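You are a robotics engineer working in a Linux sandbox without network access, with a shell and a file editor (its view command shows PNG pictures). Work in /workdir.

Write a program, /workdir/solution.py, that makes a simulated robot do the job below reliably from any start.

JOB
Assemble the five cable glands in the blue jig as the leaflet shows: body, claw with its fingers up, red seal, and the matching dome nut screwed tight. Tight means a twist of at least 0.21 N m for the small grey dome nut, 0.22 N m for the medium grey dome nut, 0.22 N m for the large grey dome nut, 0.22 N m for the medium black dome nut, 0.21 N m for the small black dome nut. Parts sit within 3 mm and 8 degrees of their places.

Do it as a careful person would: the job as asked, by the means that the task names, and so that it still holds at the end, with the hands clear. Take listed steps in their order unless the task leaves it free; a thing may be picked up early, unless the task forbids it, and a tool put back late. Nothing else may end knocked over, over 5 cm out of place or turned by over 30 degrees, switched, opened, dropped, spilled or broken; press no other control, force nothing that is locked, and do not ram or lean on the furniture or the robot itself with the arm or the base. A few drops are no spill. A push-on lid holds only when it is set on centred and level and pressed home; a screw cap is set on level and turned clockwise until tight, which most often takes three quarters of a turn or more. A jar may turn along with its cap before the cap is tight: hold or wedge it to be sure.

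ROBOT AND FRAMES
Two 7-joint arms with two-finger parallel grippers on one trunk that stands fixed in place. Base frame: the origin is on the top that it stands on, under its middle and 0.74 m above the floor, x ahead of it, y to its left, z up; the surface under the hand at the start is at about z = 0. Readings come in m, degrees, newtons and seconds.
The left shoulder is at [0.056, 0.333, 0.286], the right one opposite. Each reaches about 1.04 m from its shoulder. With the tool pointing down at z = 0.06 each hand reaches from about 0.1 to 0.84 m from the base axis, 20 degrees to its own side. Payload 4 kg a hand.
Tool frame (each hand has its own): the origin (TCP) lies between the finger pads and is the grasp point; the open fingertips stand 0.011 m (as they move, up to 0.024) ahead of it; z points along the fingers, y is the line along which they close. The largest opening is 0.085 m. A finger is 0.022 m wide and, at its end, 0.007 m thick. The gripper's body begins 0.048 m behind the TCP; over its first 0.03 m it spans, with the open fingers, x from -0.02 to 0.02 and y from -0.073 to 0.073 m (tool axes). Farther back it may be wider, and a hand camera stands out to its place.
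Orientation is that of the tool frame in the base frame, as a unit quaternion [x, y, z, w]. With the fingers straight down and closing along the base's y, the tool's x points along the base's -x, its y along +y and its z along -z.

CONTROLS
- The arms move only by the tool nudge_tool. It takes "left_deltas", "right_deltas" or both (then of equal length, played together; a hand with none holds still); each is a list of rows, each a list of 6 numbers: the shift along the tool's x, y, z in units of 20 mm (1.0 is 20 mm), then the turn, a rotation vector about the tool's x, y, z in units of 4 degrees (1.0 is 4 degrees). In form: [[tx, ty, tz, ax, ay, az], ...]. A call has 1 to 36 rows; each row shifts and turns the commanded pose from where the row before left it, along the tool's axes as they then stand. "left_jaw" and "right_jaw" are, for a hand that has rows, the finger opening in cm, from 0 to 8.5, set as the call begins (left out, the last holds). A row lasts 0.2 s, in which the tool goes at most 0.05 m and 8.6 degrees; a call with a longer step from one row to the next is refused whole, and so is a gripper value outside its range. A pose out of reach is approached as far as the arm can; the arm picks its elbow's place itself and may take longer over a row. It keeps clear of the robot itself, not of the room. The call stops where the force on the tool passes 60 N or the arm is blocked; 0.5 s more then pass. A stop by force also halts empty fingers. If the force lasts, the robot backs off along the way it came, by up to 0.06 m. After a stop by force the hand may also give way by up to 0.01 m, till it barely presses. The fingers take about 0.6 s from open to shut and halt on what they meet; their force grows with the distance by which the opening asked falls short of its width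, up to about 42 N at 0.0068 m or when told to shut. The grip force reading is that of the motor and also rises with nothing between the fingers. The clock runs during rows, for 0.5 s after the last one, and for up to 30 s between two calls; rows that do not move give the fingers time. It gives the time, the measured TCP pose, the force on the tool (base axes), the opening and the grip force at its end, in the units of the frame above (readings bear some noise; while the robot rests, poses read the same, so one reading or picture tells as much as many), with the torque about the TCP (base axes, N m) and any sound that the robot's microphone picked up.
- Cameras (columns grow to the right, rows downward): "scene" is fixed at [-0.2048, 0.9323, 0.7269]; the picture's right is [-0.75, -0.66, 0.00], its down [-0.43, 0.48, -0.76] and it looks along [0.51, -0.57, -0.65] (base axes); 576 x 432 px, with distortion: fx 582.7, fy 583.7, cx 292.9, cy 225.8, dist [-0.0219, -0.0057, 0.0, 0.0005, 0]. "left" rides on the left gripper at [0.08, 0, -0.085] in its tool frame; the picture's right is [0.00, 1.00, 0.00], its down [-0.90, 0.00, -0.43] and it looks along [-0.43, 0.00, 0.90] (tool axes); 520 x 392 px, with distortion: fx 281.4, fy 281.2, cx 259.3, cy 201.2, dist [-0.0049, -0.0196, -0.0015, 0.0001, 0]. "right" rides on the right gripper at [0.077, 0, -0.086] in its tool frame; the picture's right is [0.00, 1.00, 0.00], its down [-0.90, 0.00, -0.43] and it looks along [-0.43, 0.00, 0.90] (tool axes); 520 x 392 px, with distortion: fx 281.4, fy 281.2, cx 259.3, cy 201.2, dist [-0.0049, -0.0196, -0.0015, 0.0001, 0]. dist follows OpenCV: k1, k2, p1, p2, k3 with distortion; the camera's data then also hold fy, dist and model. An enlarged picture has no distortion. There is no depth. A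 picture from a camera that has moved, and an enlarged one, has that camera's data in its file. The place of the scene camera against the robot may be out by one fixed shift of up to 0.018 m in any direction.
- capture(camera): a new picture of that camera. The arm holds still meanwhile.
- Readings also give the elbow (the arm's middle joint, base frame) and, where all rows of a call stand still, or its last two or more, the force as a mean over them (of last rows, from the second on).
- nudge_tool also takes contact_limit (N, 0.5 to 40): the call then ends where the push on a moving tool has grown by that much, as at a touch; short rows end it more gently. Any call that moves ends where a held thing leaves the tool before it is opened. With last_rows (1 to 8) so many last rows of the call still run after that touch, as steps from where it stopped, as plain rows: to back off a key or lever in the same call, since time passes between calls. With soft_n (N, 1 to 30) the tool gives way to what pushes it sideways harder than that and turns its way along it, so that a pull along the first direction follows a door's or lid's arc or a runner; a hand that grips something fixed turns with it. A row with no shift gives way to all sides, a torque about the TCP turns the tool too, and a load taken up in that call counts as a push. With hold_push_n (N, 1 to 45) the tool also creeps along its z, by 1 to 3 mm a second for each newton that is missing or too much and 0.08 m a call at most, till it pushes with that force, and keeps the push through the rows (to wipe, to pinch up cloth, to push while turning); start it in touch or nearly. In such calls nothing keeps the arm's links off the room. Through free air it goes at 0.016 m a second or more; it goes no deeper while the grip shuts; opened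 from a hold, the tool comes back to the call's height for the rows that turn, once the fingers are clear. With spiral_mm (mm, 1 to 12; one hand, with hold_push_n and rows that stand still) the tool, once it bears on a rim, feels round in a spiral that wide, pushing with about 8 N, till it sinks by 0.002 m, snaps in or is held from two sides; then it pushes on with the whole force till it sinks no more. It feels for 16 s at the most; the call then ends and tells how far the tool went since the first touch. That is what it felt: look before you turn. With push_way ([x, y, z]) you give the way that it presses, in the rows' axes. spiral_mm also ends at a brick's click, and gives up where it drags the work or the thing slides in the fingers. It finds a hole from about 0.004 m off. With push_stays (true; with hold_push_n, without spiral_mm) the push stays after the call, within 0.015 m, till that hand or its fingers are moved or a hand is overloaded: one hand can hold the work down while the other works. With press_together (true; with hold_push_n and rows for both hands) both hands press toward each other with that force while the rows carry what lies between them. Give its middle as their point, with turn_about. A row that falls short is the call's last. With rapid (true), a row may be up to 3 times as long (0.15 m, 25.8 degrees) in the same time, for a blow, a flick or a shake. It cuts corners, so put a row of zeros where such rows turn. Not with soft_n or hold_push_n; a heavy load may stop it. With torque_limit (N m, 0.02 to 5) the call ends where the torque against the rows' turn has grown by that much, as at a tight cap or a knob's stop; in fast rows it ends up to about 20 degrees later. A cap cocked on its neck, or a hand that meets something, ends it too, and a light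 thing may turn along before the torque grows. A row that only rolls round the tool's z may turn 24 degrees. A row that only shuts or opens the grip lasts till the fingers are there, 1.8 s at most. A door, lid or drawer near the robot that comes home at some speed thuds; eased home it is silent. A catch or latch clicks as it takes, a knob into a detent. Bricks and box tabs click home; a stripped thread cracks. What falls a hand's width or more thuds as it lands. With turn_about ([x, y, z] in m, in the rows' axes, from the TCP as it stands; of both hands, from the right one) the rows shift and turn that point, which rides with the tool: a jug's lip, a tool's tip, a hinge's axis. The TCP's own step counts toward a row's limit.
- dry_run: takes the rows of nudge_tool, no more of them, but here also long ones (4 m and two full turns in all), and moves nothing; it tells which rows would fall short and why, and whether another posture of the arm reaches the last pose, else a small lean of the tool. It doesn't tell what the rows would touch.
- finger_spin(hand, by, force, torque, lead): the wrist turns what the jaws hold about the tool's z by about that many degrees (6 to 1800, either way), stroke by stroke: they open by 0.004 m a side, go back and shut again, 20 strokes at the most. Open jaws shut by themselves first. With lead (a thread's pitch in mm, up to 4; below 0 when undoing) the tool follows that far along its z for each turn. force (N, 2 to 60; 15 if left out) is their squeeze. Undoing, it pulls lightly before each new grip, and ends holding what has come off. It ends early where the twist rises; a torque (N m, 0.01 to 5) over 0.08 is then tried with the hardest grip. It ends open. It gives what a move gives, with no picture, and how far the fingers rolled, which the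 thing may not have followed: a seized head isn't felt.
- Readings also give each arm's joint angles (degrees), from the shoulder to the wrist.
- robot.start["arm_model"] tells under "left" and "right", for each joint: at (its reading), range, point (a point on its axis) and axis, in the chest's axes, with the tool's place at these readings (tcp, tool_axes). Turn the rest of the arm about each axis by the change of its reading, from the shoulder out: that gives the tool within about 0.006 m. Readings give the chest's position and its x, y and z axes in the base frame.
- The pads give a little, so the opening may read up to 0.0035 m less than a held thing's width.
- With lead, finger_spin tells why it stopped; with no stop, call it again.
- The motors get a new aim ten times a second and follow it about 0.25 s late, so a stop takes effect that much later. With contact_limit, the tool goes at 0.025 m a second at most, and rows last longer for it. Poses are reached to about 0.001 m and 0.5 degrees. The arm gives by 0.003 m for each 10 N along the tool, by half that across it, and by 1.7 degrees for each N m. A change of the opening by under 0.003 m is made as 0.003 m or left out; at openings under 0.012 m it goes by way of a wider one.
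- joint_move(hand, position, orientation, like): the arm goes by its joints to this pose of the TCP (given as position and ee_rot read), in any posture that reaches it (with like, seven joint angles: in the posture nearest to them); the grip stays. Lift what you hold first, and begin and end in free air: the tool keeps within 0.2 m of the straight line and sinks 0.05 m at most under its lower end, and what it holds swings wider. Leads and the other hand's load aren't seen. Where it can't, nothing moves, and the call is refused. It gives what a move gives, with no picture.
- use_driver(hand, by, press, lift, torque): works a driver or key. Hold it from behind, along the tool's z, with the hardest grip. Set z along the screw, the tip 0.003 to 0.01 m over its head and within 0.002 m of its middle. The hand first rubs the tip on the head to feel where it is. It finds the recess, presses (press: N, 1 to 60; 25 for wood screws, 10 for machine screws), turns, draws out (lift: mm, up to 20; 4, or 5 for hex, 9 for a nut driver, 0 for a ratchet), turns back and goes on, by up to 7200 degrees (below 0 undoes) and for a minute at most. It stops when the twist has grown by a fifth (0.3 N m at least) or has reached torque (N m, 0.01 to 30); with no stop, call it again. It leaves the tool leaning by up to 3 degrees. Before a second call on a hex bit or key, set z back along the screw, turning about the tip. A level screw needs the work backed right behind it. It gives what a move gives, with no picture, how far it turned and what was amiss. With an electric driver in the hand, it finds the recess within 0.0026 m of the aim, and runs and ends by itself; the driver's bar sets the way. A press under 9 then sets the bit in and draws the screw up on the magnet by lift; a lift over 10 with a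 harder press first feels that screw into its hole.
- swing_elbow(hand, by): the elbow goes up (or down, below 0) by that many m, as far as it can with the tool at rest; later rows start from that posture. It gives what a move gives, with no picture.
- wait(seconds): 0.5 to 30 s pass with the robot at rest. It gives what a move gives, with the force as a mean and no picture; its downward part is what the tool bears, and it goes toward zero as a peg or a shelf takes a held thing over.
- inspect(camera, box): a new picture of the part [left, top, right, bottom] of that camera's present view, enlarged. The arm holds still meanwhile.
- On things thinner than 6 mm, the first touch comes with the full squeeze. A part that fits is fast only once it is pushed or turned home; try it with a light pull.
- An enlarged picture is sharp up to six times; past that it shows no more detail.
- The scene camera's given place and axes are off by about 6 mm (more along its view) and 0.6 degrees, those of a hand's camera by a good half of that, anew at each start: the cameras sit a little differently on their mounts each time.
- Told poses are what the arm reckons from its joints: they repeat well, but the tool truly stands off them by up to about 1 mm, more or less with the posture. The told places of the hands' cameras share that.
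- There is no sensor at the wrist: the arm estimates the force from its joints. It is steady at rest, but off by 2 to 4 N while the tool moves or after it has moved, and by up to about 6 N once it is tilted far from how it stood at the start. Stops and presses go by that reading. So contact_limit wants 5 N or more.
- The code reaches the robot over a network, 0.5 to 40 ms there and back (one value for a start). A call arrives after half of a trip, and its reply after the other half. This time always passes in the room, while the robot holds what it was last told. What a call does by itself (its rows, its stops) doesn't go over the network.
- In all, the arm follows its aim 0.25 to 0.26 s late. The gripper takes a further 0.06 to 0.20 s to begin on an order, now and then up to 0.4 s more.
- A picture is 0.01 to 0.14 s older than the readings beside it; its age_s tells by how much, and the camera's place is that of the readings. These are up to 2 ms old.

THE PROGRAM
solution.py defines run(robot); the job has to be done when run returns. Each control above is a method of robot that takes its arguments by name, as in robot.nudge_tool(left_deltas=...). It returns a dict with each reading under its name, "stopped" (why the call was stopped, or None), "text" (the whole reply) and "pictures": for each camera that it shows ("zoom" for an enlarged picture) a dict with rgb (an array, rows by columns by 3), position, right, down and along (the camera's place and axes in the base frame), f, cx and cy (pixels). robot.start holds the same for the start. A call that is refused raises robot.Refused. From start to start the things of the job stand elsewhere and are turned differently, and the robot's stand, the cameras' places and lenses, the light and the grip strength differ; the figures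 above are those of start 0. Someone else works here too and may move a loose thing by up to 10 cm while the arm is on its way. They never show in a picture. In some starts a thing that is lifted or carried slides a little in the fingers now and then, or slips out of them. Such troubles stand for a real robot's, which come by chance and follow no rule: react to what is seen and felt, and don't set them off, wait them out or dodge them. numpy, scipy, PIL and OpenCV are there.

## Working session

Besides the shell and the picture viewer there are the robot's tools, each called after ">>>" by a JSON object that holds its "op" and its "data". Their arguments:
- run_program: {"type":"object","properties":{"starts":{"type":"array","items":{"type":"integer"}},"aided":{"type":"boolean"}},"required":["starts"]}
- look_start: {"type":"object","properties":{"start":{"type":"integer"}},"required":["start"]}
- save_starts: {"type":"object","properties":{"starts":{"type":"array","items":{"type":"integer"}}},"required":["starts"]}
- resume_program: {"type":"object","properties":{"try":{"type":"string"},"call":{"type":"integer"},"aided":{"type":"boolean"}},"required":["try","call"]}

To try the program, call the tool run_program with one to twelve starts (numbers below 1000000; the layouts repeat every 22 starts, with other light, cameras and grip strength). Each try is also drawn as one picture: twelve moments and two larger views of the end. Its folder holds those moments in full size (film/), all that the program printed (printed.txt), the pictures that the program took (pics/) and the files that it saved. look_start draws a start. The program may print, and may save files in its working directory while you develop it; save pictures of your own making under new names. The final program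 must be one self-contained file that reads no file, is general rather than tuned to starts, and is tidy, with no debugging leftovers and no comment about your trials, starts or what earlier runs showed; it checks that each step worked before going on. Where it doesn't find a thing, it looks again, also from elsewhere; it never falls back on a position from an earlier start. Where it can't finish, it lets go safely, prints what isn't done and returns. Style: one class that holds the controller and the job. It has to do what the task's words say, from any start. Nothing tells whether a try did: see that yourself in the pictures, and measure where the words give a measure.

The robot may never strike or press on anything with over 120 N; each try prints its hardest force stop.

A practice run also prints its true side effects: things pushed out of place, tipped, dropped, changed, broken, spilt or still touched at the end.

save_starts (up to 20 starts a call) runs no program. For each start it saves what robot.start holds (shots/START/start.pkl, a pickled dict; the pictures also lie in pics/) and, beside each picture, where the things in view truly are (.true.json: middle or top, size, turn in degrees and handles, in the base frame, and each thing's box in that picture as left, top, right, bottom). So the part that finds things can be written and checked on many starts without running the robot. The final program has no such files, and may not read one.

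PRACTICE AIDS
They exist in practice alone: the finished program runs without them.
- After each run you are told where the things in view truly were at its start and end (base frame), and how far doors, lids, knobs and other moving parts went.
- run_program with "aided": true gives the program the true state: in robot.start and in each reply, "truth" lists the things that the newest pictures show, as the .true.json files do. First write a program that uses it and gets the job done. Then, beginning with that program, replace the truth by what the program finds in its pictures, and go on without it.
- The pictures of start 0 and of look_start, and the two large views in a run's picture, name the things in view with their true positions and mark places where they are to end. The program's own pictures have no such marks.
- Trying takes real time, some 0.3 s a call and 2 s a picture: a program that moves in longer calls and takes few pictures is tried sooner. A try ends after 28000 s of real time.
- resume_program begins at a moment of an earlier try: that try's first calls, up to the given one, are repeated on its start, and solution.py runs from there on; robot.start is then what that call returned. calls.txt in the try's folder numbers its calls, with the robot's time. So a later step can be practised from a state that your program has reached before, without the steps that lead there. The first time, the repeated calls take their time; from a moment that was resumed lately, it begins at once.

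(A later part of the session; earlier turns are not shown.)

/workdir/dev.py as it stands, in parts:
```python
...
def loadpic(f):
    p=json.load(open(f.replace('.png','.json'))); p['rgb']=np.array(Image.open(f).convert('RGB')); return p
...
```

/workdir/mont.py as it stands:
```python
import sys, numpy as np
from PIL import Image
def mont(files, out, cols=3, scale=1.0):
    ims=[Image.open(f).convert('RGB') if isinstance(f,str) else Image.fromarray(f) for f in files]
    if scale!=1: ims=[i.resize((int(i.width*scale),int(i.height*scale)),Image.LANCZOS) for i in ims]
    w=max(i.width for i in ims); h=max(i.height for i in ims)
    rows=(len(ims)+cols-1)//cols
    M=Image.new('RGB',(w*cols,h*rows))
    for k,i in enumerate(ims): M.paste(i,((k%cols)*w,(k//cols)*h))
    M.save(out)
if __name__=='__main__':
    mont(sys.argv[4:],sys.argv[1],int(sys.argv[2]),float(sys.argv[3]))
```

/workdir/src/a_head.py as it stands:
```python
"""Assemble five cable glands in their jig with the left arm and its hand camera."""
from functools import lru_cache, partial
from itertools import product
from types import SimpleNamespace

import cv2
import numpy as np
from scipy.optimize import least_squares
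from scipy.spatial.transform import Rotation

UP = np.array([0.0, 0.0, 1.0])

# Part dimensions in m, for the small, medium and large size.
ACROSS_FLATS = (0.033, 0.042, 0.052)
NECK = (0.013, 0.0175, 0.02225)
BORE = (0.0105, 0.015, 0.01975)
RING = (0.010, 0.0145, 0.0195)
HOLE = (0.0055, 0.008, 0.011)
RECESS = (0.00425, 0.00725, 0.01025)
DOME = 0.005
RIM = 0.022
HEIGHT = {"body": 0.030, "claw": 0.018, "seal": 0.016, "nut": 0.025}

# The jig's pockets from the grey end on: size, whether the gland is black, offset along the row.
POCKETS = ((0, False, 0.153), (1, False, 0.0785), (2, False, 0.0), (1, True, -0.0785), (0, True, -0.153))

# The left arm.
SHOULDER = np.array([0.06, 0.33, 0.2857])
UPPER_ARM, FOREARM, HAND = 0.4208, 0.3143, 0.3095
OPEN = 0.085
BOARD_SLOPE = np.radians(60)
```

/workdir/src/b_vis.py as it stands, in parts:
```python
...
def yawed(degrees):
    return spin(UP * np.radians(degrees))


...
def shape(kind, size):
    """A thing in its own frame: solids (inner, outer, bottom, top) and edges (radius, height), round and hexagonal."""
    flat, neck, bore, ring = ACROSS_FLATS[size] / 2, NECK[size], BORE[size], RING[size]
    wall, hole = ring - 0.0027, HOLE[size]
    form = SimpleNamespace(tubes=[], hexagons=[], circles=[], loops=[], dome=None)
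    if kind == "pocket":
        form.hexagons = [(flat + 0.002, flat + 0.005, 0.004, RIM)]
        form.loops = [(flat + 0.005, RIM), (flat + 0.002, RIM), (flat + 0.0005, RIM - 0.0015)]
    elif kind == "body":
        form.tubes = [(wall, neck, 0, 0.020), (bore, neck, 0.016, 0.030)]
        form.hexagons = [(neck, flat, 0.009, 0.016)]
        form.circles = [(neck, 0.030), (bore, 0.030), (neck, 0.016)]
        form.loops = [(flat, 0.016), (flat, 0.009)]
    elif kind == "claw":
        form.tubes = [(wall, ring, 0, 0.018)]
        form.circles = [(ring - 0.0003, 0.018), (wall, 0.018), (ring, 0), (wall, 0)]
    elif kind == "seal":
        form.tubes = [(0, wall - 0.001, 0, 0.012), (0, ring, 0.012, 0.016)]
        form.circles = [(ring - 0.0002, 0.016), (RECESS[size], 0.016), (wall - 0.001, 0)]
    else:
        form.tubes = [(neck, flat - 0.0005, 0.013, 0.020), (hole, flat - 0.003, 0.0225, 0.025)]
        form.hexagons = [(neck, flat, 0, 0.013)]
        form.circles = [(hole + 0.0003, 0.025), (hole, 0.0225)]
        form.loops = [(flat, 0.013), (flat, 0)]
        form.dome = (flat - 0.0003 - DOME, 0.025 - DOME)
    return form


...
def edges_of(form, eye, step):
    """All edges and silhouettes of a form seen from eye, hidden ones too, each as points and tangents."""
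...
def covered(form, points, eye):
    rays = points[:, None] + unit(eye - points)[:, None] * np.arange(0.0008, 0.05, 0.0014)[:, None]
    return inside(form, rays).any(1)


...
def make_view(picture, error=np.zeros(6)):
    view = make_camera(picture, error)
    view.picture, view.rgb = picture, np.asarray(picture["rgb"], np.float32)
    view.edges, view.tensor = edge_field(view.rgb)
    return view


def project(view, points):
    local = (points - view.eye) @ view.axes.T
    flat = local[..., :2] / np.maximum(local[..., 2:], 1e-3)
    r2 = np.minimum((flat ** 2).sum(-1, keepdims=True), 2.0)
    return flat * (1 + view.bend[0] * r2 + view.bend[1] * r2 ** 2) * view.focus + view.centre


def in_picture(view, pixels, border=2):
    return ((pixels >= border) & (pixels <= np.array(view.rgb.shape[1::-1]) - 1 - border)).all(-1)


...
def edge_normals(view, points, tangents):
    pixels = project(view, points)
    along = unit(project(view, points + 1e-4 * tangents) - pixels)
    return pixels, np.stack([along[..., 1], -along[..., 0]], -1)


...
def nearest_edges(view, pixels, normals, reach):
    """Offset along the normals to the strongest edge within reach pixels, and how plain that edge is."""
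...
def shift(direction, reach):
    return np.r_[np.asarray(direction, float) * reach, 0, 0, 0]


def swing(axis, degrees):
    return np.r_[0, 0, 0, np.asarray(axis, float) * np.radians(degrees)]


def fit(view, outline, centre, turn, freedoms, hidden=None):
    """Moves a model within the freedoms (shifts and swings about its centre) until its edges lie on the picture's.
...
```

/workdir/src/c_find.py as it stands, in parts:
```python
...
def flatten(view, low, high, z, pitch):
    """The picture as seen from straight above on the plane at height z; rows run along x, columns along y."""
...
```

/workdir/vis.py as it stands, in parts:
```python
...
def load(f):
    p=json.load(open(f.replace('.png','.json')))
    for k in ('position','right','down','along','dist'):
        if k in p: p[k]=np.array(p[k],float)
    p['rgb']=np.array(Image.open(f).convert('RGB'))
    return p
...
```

>>> {"op": "run_program", "data": {"starts": [0,8,19,21]}}

```text
start 0: the program ran to its end; ended at 99 s after 52 calls; force stops 0; side effects: none; picture: runs/018_start0/film.png
truly, at the start (base frame, m): small grey gland body middle [0.185, 0.403, 0.015], turned 48.0 degrees; small claw middle [0.1, 0.531, 0.009], turned -14.0 degrees; medium grey gland body middle [0.169, 0.605, 0.015], turned -150.0 degrees; medium claw middle [0.456, 0.448, 0.009], turned 67.0 degrees; large grey gland body middle [0.386, 0.438, 0.015], turned -180.0 degrees; large claw middle [0.376, 0.592, 0.009], turned 58.0 degrees; large seal middle [0.175, 0.47, 0.008], turned -10.0 degrees; medium black gland body middle [0.08, 0.443, 0.015], turned -177.0 degrees; medium claw middle [0.391, 0.68, 0.009], turned -180.0 degrees; medium seal middle [0.29, 0.676, 0.008], turned 175.0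 degrees; small black gland body middle [0.356, 0.16, 0.015], turned 173.0 degrees; small claw middle [0.473, 0.585, 0.009], turned 82.0 degrees; small seal middle [0.399, 0.256, 0.008], turned 162.0 degrees; small grey dome nut middle [0.423, 0.501, 0.012], turned -88.0 degrees; medium grey dome nut middle [0.458, 0.252, 0.012], turned -168.0 degrees; large grey dome nut middle [0.437, 0.332, 0.012], turned -177.0 degrees
truly, at the end (base frame, m): small grey gland body middle [0.185, 0.403, 0.015], turned 48.0 degrees; small claw middle [0.1, 0.531, 0.009], turned -14.0 degrees; medium grey gland body middle [0.169, 0.605, 0.015], turned -150.0 degrees; medium claw middle [0.456, 0.448, 0.009], turned 67.0 degrees; medium seal middle [0.114, 0.261, 0.008], turned 128.0 degrees; large grey gland body middle [0.386, 0.438, 0.015], turned -180.0 degrees; large claw middle [0.376, 0.592, 0.009], turned 58.0 degrees; large seal middle [0.175, 0.47, 0.008], turned -10.0 degrees; medium black gland body middle [0.08, 0.443, 0.015], turned -177.0 degrees; medium claw middle [0.391, 0.68, 0.009], turned -180.0 degrees; medium seal middle [0.29, 0.676, 0.008], turned 175.0 degrees; small black gland body middle [0.356, 0.16, 0.015], turned 173.0 degrees; small claw middle [0.473, 0.585, 0.009], turned 82.0 degrees; small seal middle [0.399, 0.256, 0.008], turned 162.0 degrees; small grey dome nut middle [0.423, 0.501, 0.012], turned -88.0 degrees; medium grey dome nut middle [0.458, 0.252, 0.012], turned -168.0 degrees
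28, -0.0477, 0.018, -0.1023, 0.0868, -0.0568, 0.029]
34 pocket 1 0.8507 [0.2927, 0.4728, -0.0022]
34 pocket 2 0.8084 [0.2927, 0.395, -0.0018]
34 pocket 3 0.8192 [0.2929, 0.3167, -0.0026]
34 adjust [1.6, 7.35, 9.83] [0.1359, -0.2989, -0.0232] [0.2926, 0.3956] 0.0614 [-0.0248, -0.0025, -0.0002, -0.0105, 0.0871, 0.0575, 0.0845, -0.1208, 0.0921, 0.0701, 0.0944, 0.0942, -0.0006, -0.0239, -0.0495, 0.0246, 0.0694, -0.0692, -0.0209, -0.0388, -0.0168, -0.1469, -0.1185, -0.1809, -0.212, 0.0217, -0.2491, 0.0235, -0.135, -0.0002, 0.158, 0.0513, 0.187, 0.1047, 0.0266, 0.1495]
miss 6.928721399586553e-05











































































































































































































































































































































































































































































































































































































































































































































































































































































































































































































































































































































































































































































































































































































































































































































































































































































































































































































































































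
































































































 8

start 8: the program ran to its end; ended at 85 s after 48 calls; force stops 0; side effects: none; picture: runs/018_start8/film.png
truly, at the start (base frame, m): small grey gland body middle [0.402, 0.231, 0.015], turned -127.0 degrees; small claw middle [0.428, 0.46, 0.009], turned 167.0 degrees; small seal middle [0.142, 0.434, 0.008], turned -65.0 degrees; medium grey gland body middle [0.164, 0.562, 0.015], turned 75.0 degrees; medium claw middle [0.379, 0.414, 0.009], turned -157.0 degrees; medium seal middle [0.345, 0.072, 0.008], turned 42.0 degrees; large grey gland body middle [0.019, 0.21, 0.015], turned -60.0 degrees; large claw middle [0.39, 0.33, 0.009], turned 91.0 degrees; large seal middle [0.546, -0.016, 0.008], turned 44.0 degrees; medium black gland body middle [0.239, 0.08, 0.015], turned -77.0 degrees; medium claw middle [0.446, 0.534, 0.009], turned 25.0 degrees; medium seal middle [0.096, 0.478, 0.008], turned 179.0 degrees; small black gland body middle [0.201, 0.208, 0.015], turned 63.0 degrees; small claw middle [0.359, 0.481, 0.009], turned 104.0 degrees; small grey dome nut middle [0.196, 0.446, 0.012], turned 72.0 degrees; medium grey dome nut middle [0.415, 0.127, 0.012], turned -93.0 degrees
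truly, at the end (base frame, m): small grey gland body middle [0.402, 0.231, 0.015], turned -127.0 degrees; small claw middle [0.428, 0.46, 0.009], turned 167.0 degrees; small seal middle [0.142, 0.434, 0.008], turned -65.0 degrees; medium grey gland body middle [0.164, 0.562, 0.015], turned 75.0 degrees; medium claw middle [0.379, 0.414, 0.009], turned -157.0 degrees; medium seal middle [0.345, 0.072, 0.008], turned 42.0 degrees; large grey gland body middle [0.019, 0.21, 0.015], turned -60.0 degrees; large claw middle [0.39, 0.33, 0.009], turned 91.0 degrees; large seal middle [0.546, -0.016, 0.008], turned 44.0 degrees; medium black gland body middle [0.239, 0.08, 0.015], turned -77.0 degrees; medium claw middle [0.446, 0.534, 0.009], turned 25.0 degrees; medium seal middle [0.096, 0.478, 0.008], turned 179.0 degrees; small black gland body middle [0.201, 0.208, 0.015], turned 63.0 degrees; small claw middle [0.359, 0.481, 0.009], turned 104.0 degrees; small seal middle [0.099, 0.048, 0.008], turned -45.0 degrees; small grey dome nut middle [0.196, 0.446, 0.012], turned 72.0 degrees
76, 0.0083, -0.068, -0.0464, 0.0761, -0.0123, 0.0022]
38 pocket 1 0.8862 [0.2928, 0.372, -0.0024]
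38 pocket 2 0.8013 [0.2928, 0.2942, -0.0019]
38 pocket 3 0.8189 [0.2929, 0.2157, -0.0026]
38 adjust [5.0, 0.63, 2.69] [-0.3268, -0.0886, -0.3459] [0.2929, 0.295] -0.0084 [0.059, -0.0057, -0.0047, 0.0317, -0.0377, -0.0559, 0.0219, -0.124, 0.0387, 0.1063, 0.0125, 0.0172, -0.0165, -0.0197, -0.0211, 0.008, 0.0781, 0.0398, 0.0134, -0.02, -0.0243, -0.0887, -0.0437, 0.0186, -0.0243, -0.0774, -0.0513, 0.0443, -0.0258, -0.0092, 0.0468, 0.0294, 0.0302, 0.0241, -0.0259, 0.0515]
miss 2.762159883333266e-05












































































































































































































































































































































































































































































































































































































































































































































































































































































































































































































































































































































































































































































































































































































































































































































































































































































































































































































































































































































































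 6

start 19: the program ran to its end; ended at 86 s after 48 calls; force stops 0; side effects: none; picture: runs/018_start19/film.png
truly, at the start (base frame, m): small grey gland body middle [0.393, 0.659, 0.015], turned 155.0 degrees; small claw middle [0.202, 0.682, 0.009], turned -46.0 degrees; small seal middle [0.368, 0.415, 0.008], turned 139.0 degrees; medium grey gland body middle [0.353, 0.582, 0.015], turned 174.0 degrees; medium claw middle [0.375, 0.778, 0.009], turned 130.0 degrees; medium seal middle [0.438, 0.276, 0.008], turned 101.0 degrees; large grey gland body middle [0.418, 0.571, 0.015], turned 1.0 degrees; large claw middle [0.078, 0.712, 0.009], turned -140.0 degrees; large seal middle [0.058, 0.582, 0.008], turned 112.0 degrees; medium black gland body middle [0.216, 0.433, 0.015], turned -138.0 degrees; medium claw middle [0.277, 0.781, 0.009], turned -67.0 degrees; medium seal middle [0.374, 0.264, 0.008], turned -152.0 degrees; small black gland body middle [0.166, 0.308, 0.015], turned -72.0 degrees; small claw middle [0.096, 0.651, 0.009], turned 118.0 degrees; small seal middle [0.306, 0.246, 0.008], turned -18.0 degrees; small grey dome nut middle [0.379, 0.487, 0.012], turned 169.0 degrees
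truly, at the end (base frame, m): small grey gland body middle [0.393, 0.659, 0.015], turned 155.0 degrees; small claw middle [0.202, 0.682, 0.009], turned -46.0 degrees; small seal middle [0.368, 0.415, 0.008], turned 139.0 degrees; medium grey gland body middle [0.353, 0.582, 0.015], turned 174.0 degrees; medium claw middle [0.375, 0.778, 0.009], turned 130.0 degrees; medium seal middle [0.438, 0.276, 0.008], turned 101.0 degrees; large grey gland body middle [0.418, 0.571, 0.015], turned 1.0 degrees; large claw middle [0.078, 0.712, 0.009], turned -140.0 degrees; large seal middle [0.058, 0.582, 0.008], turned 112.0 degrees; medium black gland body middle [0.216, 0.433, 0.015], turned -138.0 degrees; medium claw middle [0.277, 0.781, 0.009], turned -67.0 degrees; medium seal middle [0.374, 0.264, 0.008], turned -152.0 degrees; small black gland body middle [0.166, 0.308, 0.015], turned -72.0 degrees; small claw middle [0.096, 0.651, 0.009], turned 118.0 degrees; small seal middle [0.306, 0.246, 0.008], turned -18.0 degrees; small grey dome nut middle [0.379, 0.487, 0.012], turned 169.0 degrees
-0.0348, -0.1005, -0.1594, -0.0061, -0.0841, -0.0529]
34 pocket 1 0.8325 [0.2936, 0.5722, -0.0025]
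34 pocket 2 0.8868 [0.2935, 0.4943, -0.0022]
34 pocket 3 0.8356 [0.2935, 0.4159, -0.0029]
34 adjust [-1.3, 1.74, 6.88] [0.1841, -0.132, 0.0302] [0.2923, 0.4952] -0.0485 [0.1428, 0.0264, -0.0055, -0.1231, -0.1976, 0.0169, -0.1302, 0.154, -0.2034, 0.1009, -0.0142, 0.1146, 0.091, 0.1103, 0.3059, 0.0815, 0.2857, 0.0432, 0.0224, -0.0107, 0.029, -0.099, -0.0105, -0.0537, 0.0792, 0.0286, -0.0587, 0.096, -0.0285, 0.0052, -0.0534, -0.2812, -0.1365, -0.2728, -0.0426, -0.1214]
miss 8.626004154193624e-05












































































































































































































































































































































































































































































































































































































































































































































































































































































































































































































































































































































































































































































































































































































































































































































































































































































































































































































































































































































































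 6

start 21: the program ran to its end; ended at 85 s after 48 calls; force stops 0; side effects: none; picture: runs/018_start21/film.png
truly, at the start (base frame, m): small grey gland body middle [0.215, 0.618, 0.015], turned 47.0 degrees; small claw middle [0.489, 0.738, 0.009], turned -109.0 degrees; small seal middle [0.368, 0.353, 0.008], turned 113.0 degrees; medium grey gland body middle [0.409, 0.666, 0.015], turned 82.0 degrees; medium claw middle [0.163, 0.331, 0.009], turned 71.0 degrees; large grey gland body middle [0.369, 0.463, 0.015], turned 15.0 degrees; large claw middle [0.034, 0.722, 0.009], turned 47.0 degrees; large seal middle [0.129, 0.544, 0.008], turned -16.0 degrees; medium black gland body middle [0.386, 0.784, 0.015], turned 140.0 degrees; medium claw middle [0.113, 0.647, 0.009], turned 161.0 degrees; medium seal middle [0.101, 0.475, 0.008], turned 68.0 degrees; small black gland body middle [0.51, 0.229, 0.015], turned -119.0 degrees; small claw middle [0.044, 0.662, 0.009], turned 139.0 degrees; small grey dome nut middle [0.253, 0.774, 0.012], turned 147.0 degrees; medium grey dome nut middle [0.427, 0.36, 0.012], turned 143.0 degrees; large grey dome nut middle [0.452, 0.467, 0.012], turned -95.0 degrees
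truly, at the end (base frame, m): small grey gland body middle [0.215, 0.618, 0.015], turned 47.0 degrees; small claw middle [0.489, 0.738, 0.009], turned -109.0 degrees; small seal middle [0.368, 0.353, 0.008], turned 113.0 degrees; medium grey gland body middle [0.409, 0.666, 0.015], turned 82.0 degrees; medium claw middle [0.163, 0.331, 0.009], turned 71.0 degrees; large grey gland body middle [0.369, 0.463, 0.015], turned 15.0 degrees; large claw middle [0.034, 0.722, 0.009], turned 47.0 degrees; large seal middle [0.129, 0.544, 0.008], turned -16.0 degrees; medium black gland body middle [0.386, 0.784, 0.015], turned 140.0 degrees; medium claw middle [0.113, 0.647, 0.009], turned 161.0 degrees; medium seal middle [0.101, 0.475, 0.008], turned 68.0 degrees; small black gland body middle [0.51, 0.229, 0.015], turned -119.0 degrees; small claw middle [0.044, 0.662, 0.009], turned 139.0 degrees; small grey dome nut middle [0.253, 0.774, 0.012], turned 147.0 degrees; medium grey dome nut middle [0.427, 0.36, 0.012], turned 143.0 degrees; large grey dome nut middle [0.452, 0.467, 0.012], turned -95.0 degrees
2083, -0.001, 0.1636, -0.0179, 0.164, -0.0926, -0.0535]
34 pocket 1 0.8461 [0.2923, 0.5724, -0.0026]
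34 pocket 2 0.8407 [0.2923, 0.4944, -0.0018]
34 pocket 3 0.7936 [0.2924, 0.4164, -0.0019]
34 adjust [4.94, -2.25, 4.8] [-0.1458, 0.7123, -0.0855] [0.2915, 0.4949] 0.043 [0.0162, 0.0075, -0.0124, 0.0344, 0.0028, 0.0442, 0.1709, 0.0679, 0.041, 0.187, 0.1641, -0.0313, 0.1243, -0.0921, 0.0045, -0.2473, 0.0012, -0.1346, -0.3704, 0.0138, -0.0244, 0.08, -0.0272, -0.1832, 0.0936, 0.0739, 0.0215, 0.1312, -0.0699, -0.0845, -0.0722, 0.0658, -0.1831, 0.0425, -0.0093, -0.0142]
miss 6.685189452165526e-05












































































































































































































































































































































































































































































































































































































































































































































































































































































































































































































































































































































































































































































































































































































































































































































































































































































































































































































































































































































































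 6
```

```bash
cd /workdir && for s in 0 8; do grep -v '^$' runs/018_start$s/printed.txt | cut -c1-130; done; ls runs/018_start0 runs/018_start0/pics | head -80; cat e3.py e4.py
```

```text
True namespace(centre=array([0.30200001, 0.40039998, 0.        ]), turn=array([[1., 0., 0.],
       [0., 1., 0.],
       [0., 0., 1.]]))
11 pocket 0 0.7816 [0.3016, 0.5563, 0.0006]
11 pocket 2 0.8257 [0.3021, 0.3997, 0.002]
11 pocket 4 0.7 [0.3014, 0.2427, -0.0022]
11 adjust [0.0, -0.77, 9.62] [-0.0712, -0.0414, -0.0115] [0.3027, 0.3995] 0.0917 [0.0627, -0.0011, -0.0382, -0.0089, -0.0235, 0.00
16 pocket 0 0.7912 [0.298, 0.5463, -0.0064]
16 pocket 1 0.7588 [0.2981, 0.4678, -0.006]
16 pocket 2 0.8527 [0.2983, 0.3896, -0.0053]
16 adjust [0.79, 7.38, 11.02] [0.0219, -0.3416, -0.0256] [0.2935, 0.3959] 0.0986 [0.1382, 0.013, -0.028, -0.0178, -0.0701, -0.0056
22 pocket 0 0.7868 [0.2907, 0.5509, -0.0042]
22 pocket 1 0.7725 [0.2911, 0.4727, -0.0037]
22 pocket 2 0.6495 [0.2914, 0.3949, -0.003]
22 adjust [1.93, 7.27, 10.93] [0.1241, -0.2316, -0.0093] [0.2928, 0.3957] 0.1063 [0.1405, 0.0113, -0.0573, 0.014, -0.0838, 0.0018,
25 pocket 2 0.7722 [0.2916, 0.3962, -0.0025]
25 pocket 3 0.7852 [0.2912, 0.3184, -0.0032]
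25 pocket 4 0.6908 [0.291, 0.24, -0.0039]
25 adjust [1.66, 7.24, 9.91] [0.1481, -0.3008, -0.0433] [0.2926, 0.3956] 0.0212 [-0.0343, -0.0086, -0.0063, -0.0189, 0.0835, 0.077
31 pocket 2 0.843 [0.2929, 0.3957, -0.0016]
31 pocket 3 0.7837 [0.2929, 0.3176, -0.0023]
31 pocket 4 0.7721 [0.2929, 0.2389, -0.003]
31 adjust [1.53, 7.2, 9.98] [0.1476, -0.3029, -0.0409] [0.2927, 0.3956] 0.0395 [-0.0262, -0.008, 0.003, -0.034, 0.0663, 0.0547, 0.
34 pocket 1 0.8507 [0.2927, 0.4728, -0.0022]
34 pocket 2 0.8084 [0.2927, 0.395, -0.0018]
34 pocket 3 0.8192 [0.2929, 0.3167, -0.0026]
34 adjust [1.6, 7.35, 9.83] [0.1359, -0.2989, -0.0232] [0.2926, 0.3956] 0.0614 [-0.0248, -0.0025, -0.0002, -0.0105, 0.0871, 0.0575
miss 6.928721399586553e-05
 8
True namespace(centre=array([0.29241894, 0.30239124, 0.        ]), turn=array([[ 0.99996695, -0.00812984,  0.        ],
       [ 0.00812984,  0.99996695,  0.        ],
       [ 0.        ,  0.        ,  1.        ]]))
13 pocket 0 0.8354 [0.2895, 0.4557, -0.0036]
13 pocket 2 0.7699 [0.2911, 0.2998, -0.0013]
13 pocket 4 0.8122 [0.2907, 0.1422, -0.0056]
13 adjust [-0.01, -0.82, 4.66] [-0.0858, 0.0936, 0.0256] [0.2929, 0.3022] 0.3495 [0.0664, -0.011, -0.0356, 0.0153, -0.0294, -0.012
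19 pocket 0 0.8052 [0.2984, 0.4519, -0.0045]
19 pocket 1 0.8288 [0.2987, 0.3731, -0.0039]
19 pocket 2 0.852 [0.299, 0.2953, -0.0042]
19 adjust [5.08, 0.3, 3.9] [-0.2609, -0.0776, 0.0482] [0.2934, 0.2952] 0.3492 [0.1482, -0.0583, -0.0392, 0.0331, -0.0774, -0.0074,
26 pocket 0 0.7859 [0.2904, 0.4499, -0.0042]
26 pocket 1 0.7893 [0.2912, 0.3717, -0.0038]
26 pocket 2 0.6792 [0.2919, 0.2938, -0.0035]
26 adjust [5.03, 0.48, 3.64] [-0.2932, -0.0808, -0.0386] [0.2933, 0.2951] 0.2784 [0.173, -0.0244, -0.0554, 0.0262, -0.0997, -0.016
29 pocket 2 0.6546 [0.2913, 0.2966, -0.0026]
29 pocket 3 0.8152 [0.2915, 0.2187, -0.0032]
29 pocket 4 0.7505 [0.2916, 0.1406, -0.0042]
29 adjust [5.01, 0.61, 2.82] [-0.3212, -0.0881, -0.3304] [0.2929, 0.2951] -0.0127 [0.0725, -0.0132, -0.0153, 0.0301, -0.0307, -0.0
35 pocket 2 0.8495 [0.2925, 0.2948, -0.0022]
35 pocket 3 0.7953 [0.2926, 0.2167, -0.0027]
35 pocket 4 0.8102 [0.2924, 0.1381, -0.0033]
35 adjust [4.98, 0.6, 2.71] [-0.3233, -0.0921, -0.3356] [0.2929, 0.295] -0.0068 [0.0562, -0.0083, -0.0064, 0.0338, -0.0442, -0.047
38 pocket 1 0.8862 [0.2928, 0.372, -0.0024]
38 pocket 2 0.8013 [0.2928, 0.2942, -0.0019]
38 pocket 3 0.8189 [0.2929, 0.2157, -0.0026]
38 adjust [5.0, 0.63, 2.69] [-0.3268, -0.0886, -0.3459] [0.2929, 0.295] -0.0084 [0.059, -0.0057, -0.0047, 0.0317, -0.0377, -0.0559
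miss 2.762159883333266e-05
 6
runs/018_start0:
cal.pkl
calls.txt
film
film.png
nuts.pkl
pics
printed.txt
solution.py

runs/018_start0/pics:
000_left.json
000_left.png
000_right.json
000_right.png
000_scene.json
000_scene.png
002_left.json
002_left.png
006_left.json
006_left.png
007_zoom.json
007_zoom.png
008_zoom.json
008_zoom.png
009_zoom.json
009_zoom.png
012_zoom.json
012_zoom.png
013_zoom.json
013_zoom.png
014_zoom.json
014_zoom.png
017_zoom.json
017_zoom.png
018_zoom.json
018_zoom.png
019_zoom.json
019_zoom.png
021_zoom.json
021_zoom.png
022_zoom.json
022_zoom.png
023_zoom.json
023_zoom.png
026_zoom.json
026_zoom.png
027_zoom.json
027_zoom.png
028_zoom.json
028_zoom.png
030_zoom.json
030_zoom.png
031_zoom.json
031_zoom.png
032_zoom.json
032_zoom.png
035_zoom.json
035_zoom.png
037_zoom.json
037_zoom.png
040_zoom.json
040_zoom.png
043_zoom.json
043_zoom.png
045_zoom.json
045_zoom.png
048_zoom.json
048_zoom.png
051_zoom.json
051_zoom.png
054_zoom.json
054_zoom.png
057_zoom.json
057_zoom.png
060_zoom.json
060_zoom.png
063_zoom.json
063_zoom.png
066_zoom.json
from dev import *
import pickle
def kd(t):
    n=t['name']; return ('body' if 'body' in n else 'claw' if 'claw' in n else 'seal' if 'seal' in n else 'nut'), ['small','medium','large'].index(n.split()[0])
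data=[]
for s in (0,8,19,21):
    D=f'runs/017_start{s}/'; T=json.load(open(D+'order.json')); F=sorted(glob.glob(D+'pics/*_zoom.png'))[6:]
    P=[loadpic(f) for f in F]; err=np.zeros(6)
    for it in range(2):
        obs=[]
        for p,t in zip(P,T):
            v=make_view(p,err); k,z=kd(t); c0=np.r_[t['centre'][:2],0]; r=0.009 if it==0 else 0.003
            c,R,sc=fit(v,lambda e:contour(k,z,e,0.001),c0,yawed(t['yaw']),[shift((1,0,0),r),shift((0,1,0),r)])
            obs.append((p,c0+UP*HEIGHT[k]*.8,project(v,c+UP*HEIGHT[k]*.8),v,k,z,c,R,sc,t))
        def res(e):
            o=[]
            for p,P0,u,v,*_ in obs:
                ax=unit(np.array([p['right'],p['down'],p['along']])); w=SimpleNamespace(**vars(v)); w.eye=np.array(p['position'])+ax.T@e[:3]; w.axes=spin(e[3:])@ax
                o.append((project(w,P0)-u)/v.focus[0]*np.linalg.norm(P0-v.eye)*1000)
            return np.r_[np.concatenate(o),e[:3]*100,e[3:]*50]
        r=least_squares(res,err,loss='cauchy',f_scale=0.5,x_scale=1e-3); err=r.x
    print(s,(err[:3]*1000).round(1),np.degrees(err[3:]).round(2),'res',np.median(abs(r.fun)).round(2))
    data+=[(o[0],err,o[4],o[5],o[6],o[7],o[8],o[9]) for o in obs]
pickle.dump(data,open('/tmp/close.pkl','wb'))
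from dev import *
import pickle
data=pickle.load(open('/tmp/close.pkl','rb'))
ims=[];seen=set()
for p,err,k,z,c,R,sc,t in data:
    if k!=sys.argv[1]: continue
    key=(z,'black' in t['name'],p['position'][2]>0.2)
    if key in seen: continue
    seen.add(key); v=make_view(p,err)
    c,R,sc=fit(v,lambda e:contour(k,z,e,0.001),c,R,[shift((1,0,0),.002),shift((0,1,0),.002)])
    im=overlay(v,[model_points(v,k,z,c,R)],2,1.3); u=(project(v,c+UP*0.012)*2).astype(int); h=int(2*v.focus[0]*(girth(SimpleNamespace(kind=k,size=z))+0.012)/np.linalg.norm(c-v.eye))
    im=cv2.getRectSubPix(im,(2*h,2*h),tuple(map(float,u))); ims.append((key,cv2.resize(im,(400,400),interpolation=cv2.INTER_AREA))); print(key,round(sc,2))
mont([i for _,i in sorted(ims,key=lambda a:a[0])][:10],'/tmp/m.png',4)
```

```bash
cd /workdir && cat > e5.py <<'EOF'
from dev import *
import pickle
def kd(t):
    n=t['name']; return ('body' if 'body' in n else 'claw' if 'claw' in n else 'seal' if 'seal' in n else 'nut'), ['small','medium','large'].index(n.split()[0])
obs=[]
for s in (0,8,19,21):
    err,pockets,jig=pickle.load(open(f'runs/018_start{s}/cal.pkl','rb'))
    D=f'runs/017_start{s}/'; T=json.load(open(D+'order.json')); F=sorted(glob.glob(D+'pics/*_zoom.png'))[6:]
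    for f,t in zip(F,T):
        v=make_view(loadpic(f),err); k,z=kd(t); c0=np.r_[t['centre'][:2],0]
        fr=[shift((1,0,0),.003),shift((0,1,0),.003)]+([swing(UP,3)] if k in('body','nut') else [])
        c,R,sc=fit(v,partial(contour,k,z),c0,yawed(t['yaw']),fr)
        obs.append((v,k,z,c,R,sc,c0,s))
    for p,q,c0 in pickle.load(open(f'runs/018_start{s}/nuts.pkl','rb')):
        v=make_view(p,err)
        c,R,sc=fit(v,partial(contour,'nut',q.size),c0,yawed(q.yaw),[shift((1,0,0),.003),shift((0,1,0),.003),swing(UP,8)])
        obs.append((v,'nut',q.size,c,R,sc,c*np.nan,s))
    for f in sorted(glob.glob(f'runs/018_start{s}/pics/*_zoom.png'))[3:18]:
        v=make_view(loadpic(f),err); P=min(pockets,key=lambda P:np.linalg.norm(project(v,P.centre+RIM*UP)-[260,196]))
        c,R,sc=fit(v,partial(contour,'pocket',P.size),P.centre,P.turn,[shift((1,0,0),.001),shift((0,1,0),.001)])
        obs.append((v,'pocket',P.size,c,R,sc,P.centre,s))
for k in ('pocket','body','claw','seal','nut'):
    for z in range(3):
        O=[o for o in obs if o[1]==k and o[2]==z and o[5]>0.35]
        d=np.array([(o[3]-o[6])[:2]*1000 for o in O]); 
        print(k,z,len(O),'score',np.round(np.mean([o[5] for o in O]),2),'pos err',np.nanmean(d,0).round(2),np.nanstd(d,0).round(2))
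        form=shape(k,z); nc=len(form.circles)+len(form.loops)+(1 if form.dome else 0)
        A=[];b=[];w=[];cid=[]
        for oi,(v,_,_,c,R,sc,c0,s) in enumerate(O):
            eye=R.T@(v.eye-c)
            for ci,(P,Tn) in enumerate(edges_of(form,eye,0.001)[:nc]):
                m=~covered(form,P,eye); P,Tn=P[m],Tn[m]
                if len(P)<3: continue
                out=np.cross(Tn,UP)
                W=c+P@R.T; px,n=edge_normals(v,W,Tn@R.T); mmpp=np.linalg.norm(c-v.eye)/v.focus[0]*1000
                off,pl=nearest_edges(v,px,n,0.8/mmpp)
                sl=lambda d:((project(v,W+1e-4*d)-px)*n).sum(1)*10*mmpp
                a=np.zeros((len(P),2*nc+2*len(O))); a[:,2*ci]=sl(out@R.T); a[:,2*ci+1]=sl(UP); a[:,2*nc+2*oi]=sl(np.array([1,0,0.])); a[:,2*nc+2*oi+1]=sl(np.array([0,1,0.]))
                A.append(a);b.append(off*mmpp);w.append(pl*in_picture(v,px));cid.append(np.full(len(P),ci))
        A,b,w,cid=np.vstack(A),np.concatenate(b),np.concatenate(w),np.concatenate(cid); x=np.zeros(A.shape[1])
        for it in range(8):
            ww=w/(1+((b-A@x)/0.2)**2); x=np.linalg.solve((A.T*ww)@A+0.3*np.eye(len(x)),(A.T*ww)@b)
        names=[('c',)+c for c in form.circles]+[('h',)+c for c in form.loops]+([('d',)+form.dome] if form.dome else [])
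        print('    ',' | '.join('%s r%.2f%+.2f z%.1f%+.2f w%.2f'%(n[0],n[1]*1e3,x[2*i],n[2]*1e3,x[2*i+1],w[cid==i].mean() if (cid==i).any() else 0) for i,n in enumerate(names)))
pickle.dump([(o[0].picture,pickle.load(open(f'runs/018_start{o[7]}/cal.pkl','rb'))[0])+o[1:] for o in obs],open('/tmp/obs.pkl','wb'))
EOF
time python3 e5.py
```

```text
pocket 0 16 score 0.69 pos err [-0.08 -0.01] [0.11 0.14]
     h r21.50-0.38 z22.0-0.26 w0.82 | h r18.50-0.39 z22.0-0.04 w0.70 | h r17.00-0.08 z20.5+0.05 w0.95
pocket 1 24 score 0.71 pos err [-0.07 -0.03] [0.12 0.07]
     h r26.00-0.39 z22.0-0.23 w0.82 | h r23.00-0.34 z22.0-0.10 w0.71 | h r21.50-0.06 z20.5+0.05 w0.89
pocket 2 20 score 0.7 pos err [-0.06 -0.03] [0.08 0.12]
     h r31.00-0.36 z22.0-0.28 w0.76 | h r28.00-0.32 z22.0-0.18 w0.72 | h r26.50-0.06 z20.5+0.03 w0.85
body 0 8 score 0.75 pos err [ 0.19 -0.  ] [0.55 0.35]
     c r13.00+0.06 z30.0-0.20 w0.60 | c r10.50-0.11 z30.0-0.09 w0.70 | c r13.00-0.22 z16.0-0.02 w0.57 | h r16.50+0.11 z16.0+0.44 w0.92 | h r16.50+0.10 z9.0+0.39 w0.86
body 1 12 score 0.76 pos err [ 0.08 -0.03] [0.78 0.39]
     c r17.50+0.02 z30.0-0.03 w0.55 | c r15.00-0.11 z30.0+0.08 w0.69 | c r17.50-0.15 z16.0+0.49 w0.53 | h r21.00+0.09 z16.0+0.62 w0.90 | h r21.00+0.13 z9.0+0.68 w0.86
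body 2 6 score 0.74 pos err [-0.08 -0.07] [0.67 0.14]
     c r22.25+0.27 z30.0-0.36 w0.72 | c r19.75+0.16 z30.0-0.39 w0.83 | c r22.25+0.20 z16.0+1.83 w0.55 | h r26.00+0.16 z16.0+0.17 w0.85 | h r26.00+0.26 z9.0+0.41 w0.71
claw 0 11 score 0.73 pos err [0.08 0.1 ] [0.62 0.5 ]
     c r9.70-0.07 z18.0-0.07 w0.67 | c r7.30+0.01 z18.0+0.04 w0.76 | c r10.00-0.13 z0.0+0.24 w0.89 | c r7.30-0.10 z0.0-0.01 w0.81
claw 1 14 score 0.77 pos err [0.24 0.07] [0.64 0.45]
     c r14.20-0.06 z18.0+0.11 w0.68 | c r11.80+0.02 z18.0+0.19 w0.78 | c r14.50-0.12 z0.0+0.31 w0.90 | c r11.80-0.10 z0.0+0.12 w0.88
claw 2 8 score 0.78 pos err [0.17 0.22] [0.79 0.58]
     c r19.20-0.05 z18.0+0.20 w0.69 | c r16.80+0.03 z18.0+0.27 w0.76 | c r19.50-0.13 z0.0+0.43 w0.89 | c r16.80-0.07 z0.0+0.24 w0.92
seal 0 9 score 0.83 pos err [ 0.03 -0.28] [0.51 0.18]
     c r9.80+0.03 z16.0-0.50 w0.92 | c r4.25-0.33 z16.0+0.06 w0.78 | c r6.30+0.15 z0.0+0.41 w0.85
seal 1 8 score 0.71 pos err [ 0.17 -0.04] [0.48 0.48]
     c r14.30+0.01 z16.0-0.37 w0.91 | c r7.25-0.59 z16.0-0.05 w0.53 | c r10.80+0.15 z0.0+0.35 w0.90
seal 2 3 score 0.69 pos err [0.24 0.26] [0.63 0.25]
     c r19.30-0.00 z16.0-0.47 w0.95 | c r10.25-0.58 z16.0-0.08 w0.43 | c r15.80+0.08 z0.0+0.07 w0.95
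nut 0 12 score 0.73 pos err [-0.34 -0.08] [0.57 0.39]
     c r5.80-0.52 z25.0-0.05 w0.70 | c r5.50-0.38 z22.5-0.10 w0.70 | h r16.50+0.11 z13.0+0.34 w0.77 | h r16.50+0.07 z0.0+0.23 w0.79 | d r11.20+0.11 z20.0-0.30 w0.84
nut 1 20 score 0.76 pos err [0.26 0.21] [0.44 0.18]
     c r8.30-0.26 z25.0+0.07 w0.86 | c r8.00-0.07 z22.5-0.92 w0.79 | h r21.00+0.11 z13.0+0.52 w0.78 | h r21.00+0.12 z0.0+0.40 w0.83 | d r15.70+0.11 z20.0-0.45 w0.85
nut 2 10 score 0.77 pos err [-0.07  0.41] [0.57 0.12]
     c r11.30-0.19 z25.0+0.09 w0.78 | c r11.00+0.07 z22.5-1.09 w0.81 | h r26.00+0.15 z13.0+0.58 w0.71 | h r26.00+0.15 z0.0+0.56 w0.75 | d r20.70+0.09 z20.0-0.06 w0.83
real	0m15.134s
user	0m18.855s
sys	0m2.480s
```

```bash
cd /workdir && python3 - <<'EOF'
import re
p='src/a_head.py'; s=open(p).read()
s=s.replace("HOLE = (0.0055, 0.008, 0.011)","HOLE = (0.0051, 0.0078, 0.0109)").replace("RECESS = (0.00425, 0.00725, 0.01025)","RECESS = (0.0039, 0.0067, 0.0097)")
open(p,'w').write(s)
p='src/b_vis.py'; s=open(p).read()
s=s.replace("""        form.hexagons = [(flat + 0.002, flat + 0.005, 0.004, RIM)]
        form.loops = [(flat + 0.005, RIM), (flat + 0.002, RIM), (flat + 0.0005, RIM - 0.0015)]""","""        form.hexagons = [(flat + 0.0016, flat + 0.0046, 0.004, RIM)]
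        form.loops = [(flat + 0.0046, RIM), (flat + 0.0016, RIM), (flat + 0.0005, RIM - 0.0015)]""")
s=s.replace("""        form.hexagons = [(neck, flat, 0.009, 0.016)]
        form.circles = [(neck, 0.030), (bore, 0.030), (neck, 0.016)]
        form.loops = [(flat, 0.016), (flat, 0.009)]""","""        form.hexagons = [(neck, flat, 0.0093, 0.0163)]
        form.circles = [(neck, 0.030), (bore, 0.030), (neck, 0.0163)]
        form.loops = [(flat, 0.0163), (flat, 0.0093)]""")
s=s.replace("form.circles = [(ring - 0.0002, 0.016), (RECESS[size], 0.016), (wall - 0.001, 0)]","form.circles = [(ring - 0.0002, 0.0155), (RECESS[size], 0.016), (wall - 0.001, 0)]")
s=s.replace("form.circles = [(hole + 0.0003, 0.025), (hole, 0.0225)]","form.circles = [(hole + 0.0002, 0.025), (hole, 0.022)]")
s=s.replace("form.loops = [(flat, 0.013), (flat, 0)]","form.loops = [(flat, 0.0132), (flat, 0)]")
open(p,'w').write(s)
EOF
cat e2.py; ls runs/016_start12/pics | head -40; cat mont.py; cat > e6.py <<'EOF'
from dev import *
ims=[]
for s in sys.argv[1:]:
    F=sorted(glob.glob(f'runs/016_start{s}/pics/*_zoom.png'))
    low,high=np.array([-0.15,-0.25]),np.array([0.75,0.95])
    acc=[];
    for f in F:
        v=make_view(loadpic(f)); rgb,valid,pts=flatten(v,low,high,0.0,0.0015)
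        d=np.linalg.norm(pts[...,:2]-v.eye[:2],axis=-1)+10*~valid
        acc.append((rgb*valid[...,None],d))
    D=np.array([a[1] for a in acc]); R=np.array([a[0] for a in acc]); k=D.argmin(0)
    im=np.take_along_axis(R,k[None,...,None],0)[0]
    ims.append(np.clip(im[::-1,::-1]*1.2,0,255).astype('u1'))
mont(ims,'/tmp/m.png',2)
EOF
python3 e6.py 0 8 12 21
```

```text
from dev import *
import pickle
rows=pickle.load(open('/tmp/det.pkl','rb'))
st={}; 
for s,T,P in rows:
    for t in T:
        m=[p for p in P if np.linalg.norm(p.centre[:2]-t.xy)<0.012]
        good=[p for p in m if (p.kind,p.size)==(t.kind,t.size)]
        for p in m: p.t=t
        if not good: print(s,'MISS',t.kind,t.size,t.black,t.xy)
        for p in m:
            if p not in good if False else (p.kind,p.size)!=(t.kind,t.size): print(s,'WRONG',t.kind,t.size,t.black,'as',p.kind,p.size,round(p.score,2),p.px.round(),p.f[-12:-9])
        for p in good: st.setdefault((t.kind,t.black),[]).append([p.score,p.shade,p.red,p.blue,np.linalg.norm(p.centre[:2]-t.xy)*1000,abs(wrap(p.yaw-t.yaw,60))])
    print(s,'other',' '.join(f'{p.kind[0]}{p.size}({p.centre[0]:.2f},{p.centre[1]:.2f}):{p.score:.2f}' for p in P if not hasattr(p,'t') and not(p.kind=='nut' and p.score>0.62)))
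np.set_printoptions(linewidth=200,suppress=True)
for k,v in st.items(): print(k,len(v),np.quantile(v,[0,0.1,0.5,1],axis=0).T.round(2).tolist())
000_left.json
000_left.png
000_right.json
000_right.png
000_scene.json
000_scene.png
004_left.json
004_left.png
006_left.json
006_left.png
007_zoom.json
007_zoom.png
010_left.json
010_left.png
011_zoom.json
011_zoom.png
013_left.json
013_left.png
014_zoom.json
014_zoom.png
016_left.json
016_left.png
017_zoom.json
017_zoom.png
020_left.json
020_left.png
021_zoom.json
021_zoom.png
023_left.json
023_left.png
024_zoom.json
024_zoom.png
027_left.json
027_left.png
028_zoom.json
028_zoom.png
030_left.json
030_left.png
031_zoom.json
031_zoom.png
import sys, numpy as np
from PIL import Image
def mont(files, out, cols=3, scale=1.0):
    ims=[Image.open(f).convert('RGB') if isinstance(f,str) else Image.fromarray(f) for f in files]
    if scale!=1: ims=[i.resize((int(i.width*scale),int(i.height*scale)),Image.LANCZOS) for i in ims]
    w=max(i.width for i in ims); h=max(i.height for i in ims)
    rows=(len(ims)+cols-1)//cols
    M=Image.new('RGB',(w*cols,h*rows))
    for k,i in enumerate(ims): M.paste(i,((k%cols)*w,(k//cols)*h))
    M.save(out)
if __name__=='__main__':
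    mont(sys.argv[4:],sys.argv[1],int(sys.argv[2]),float(sys.argv[3]))
```

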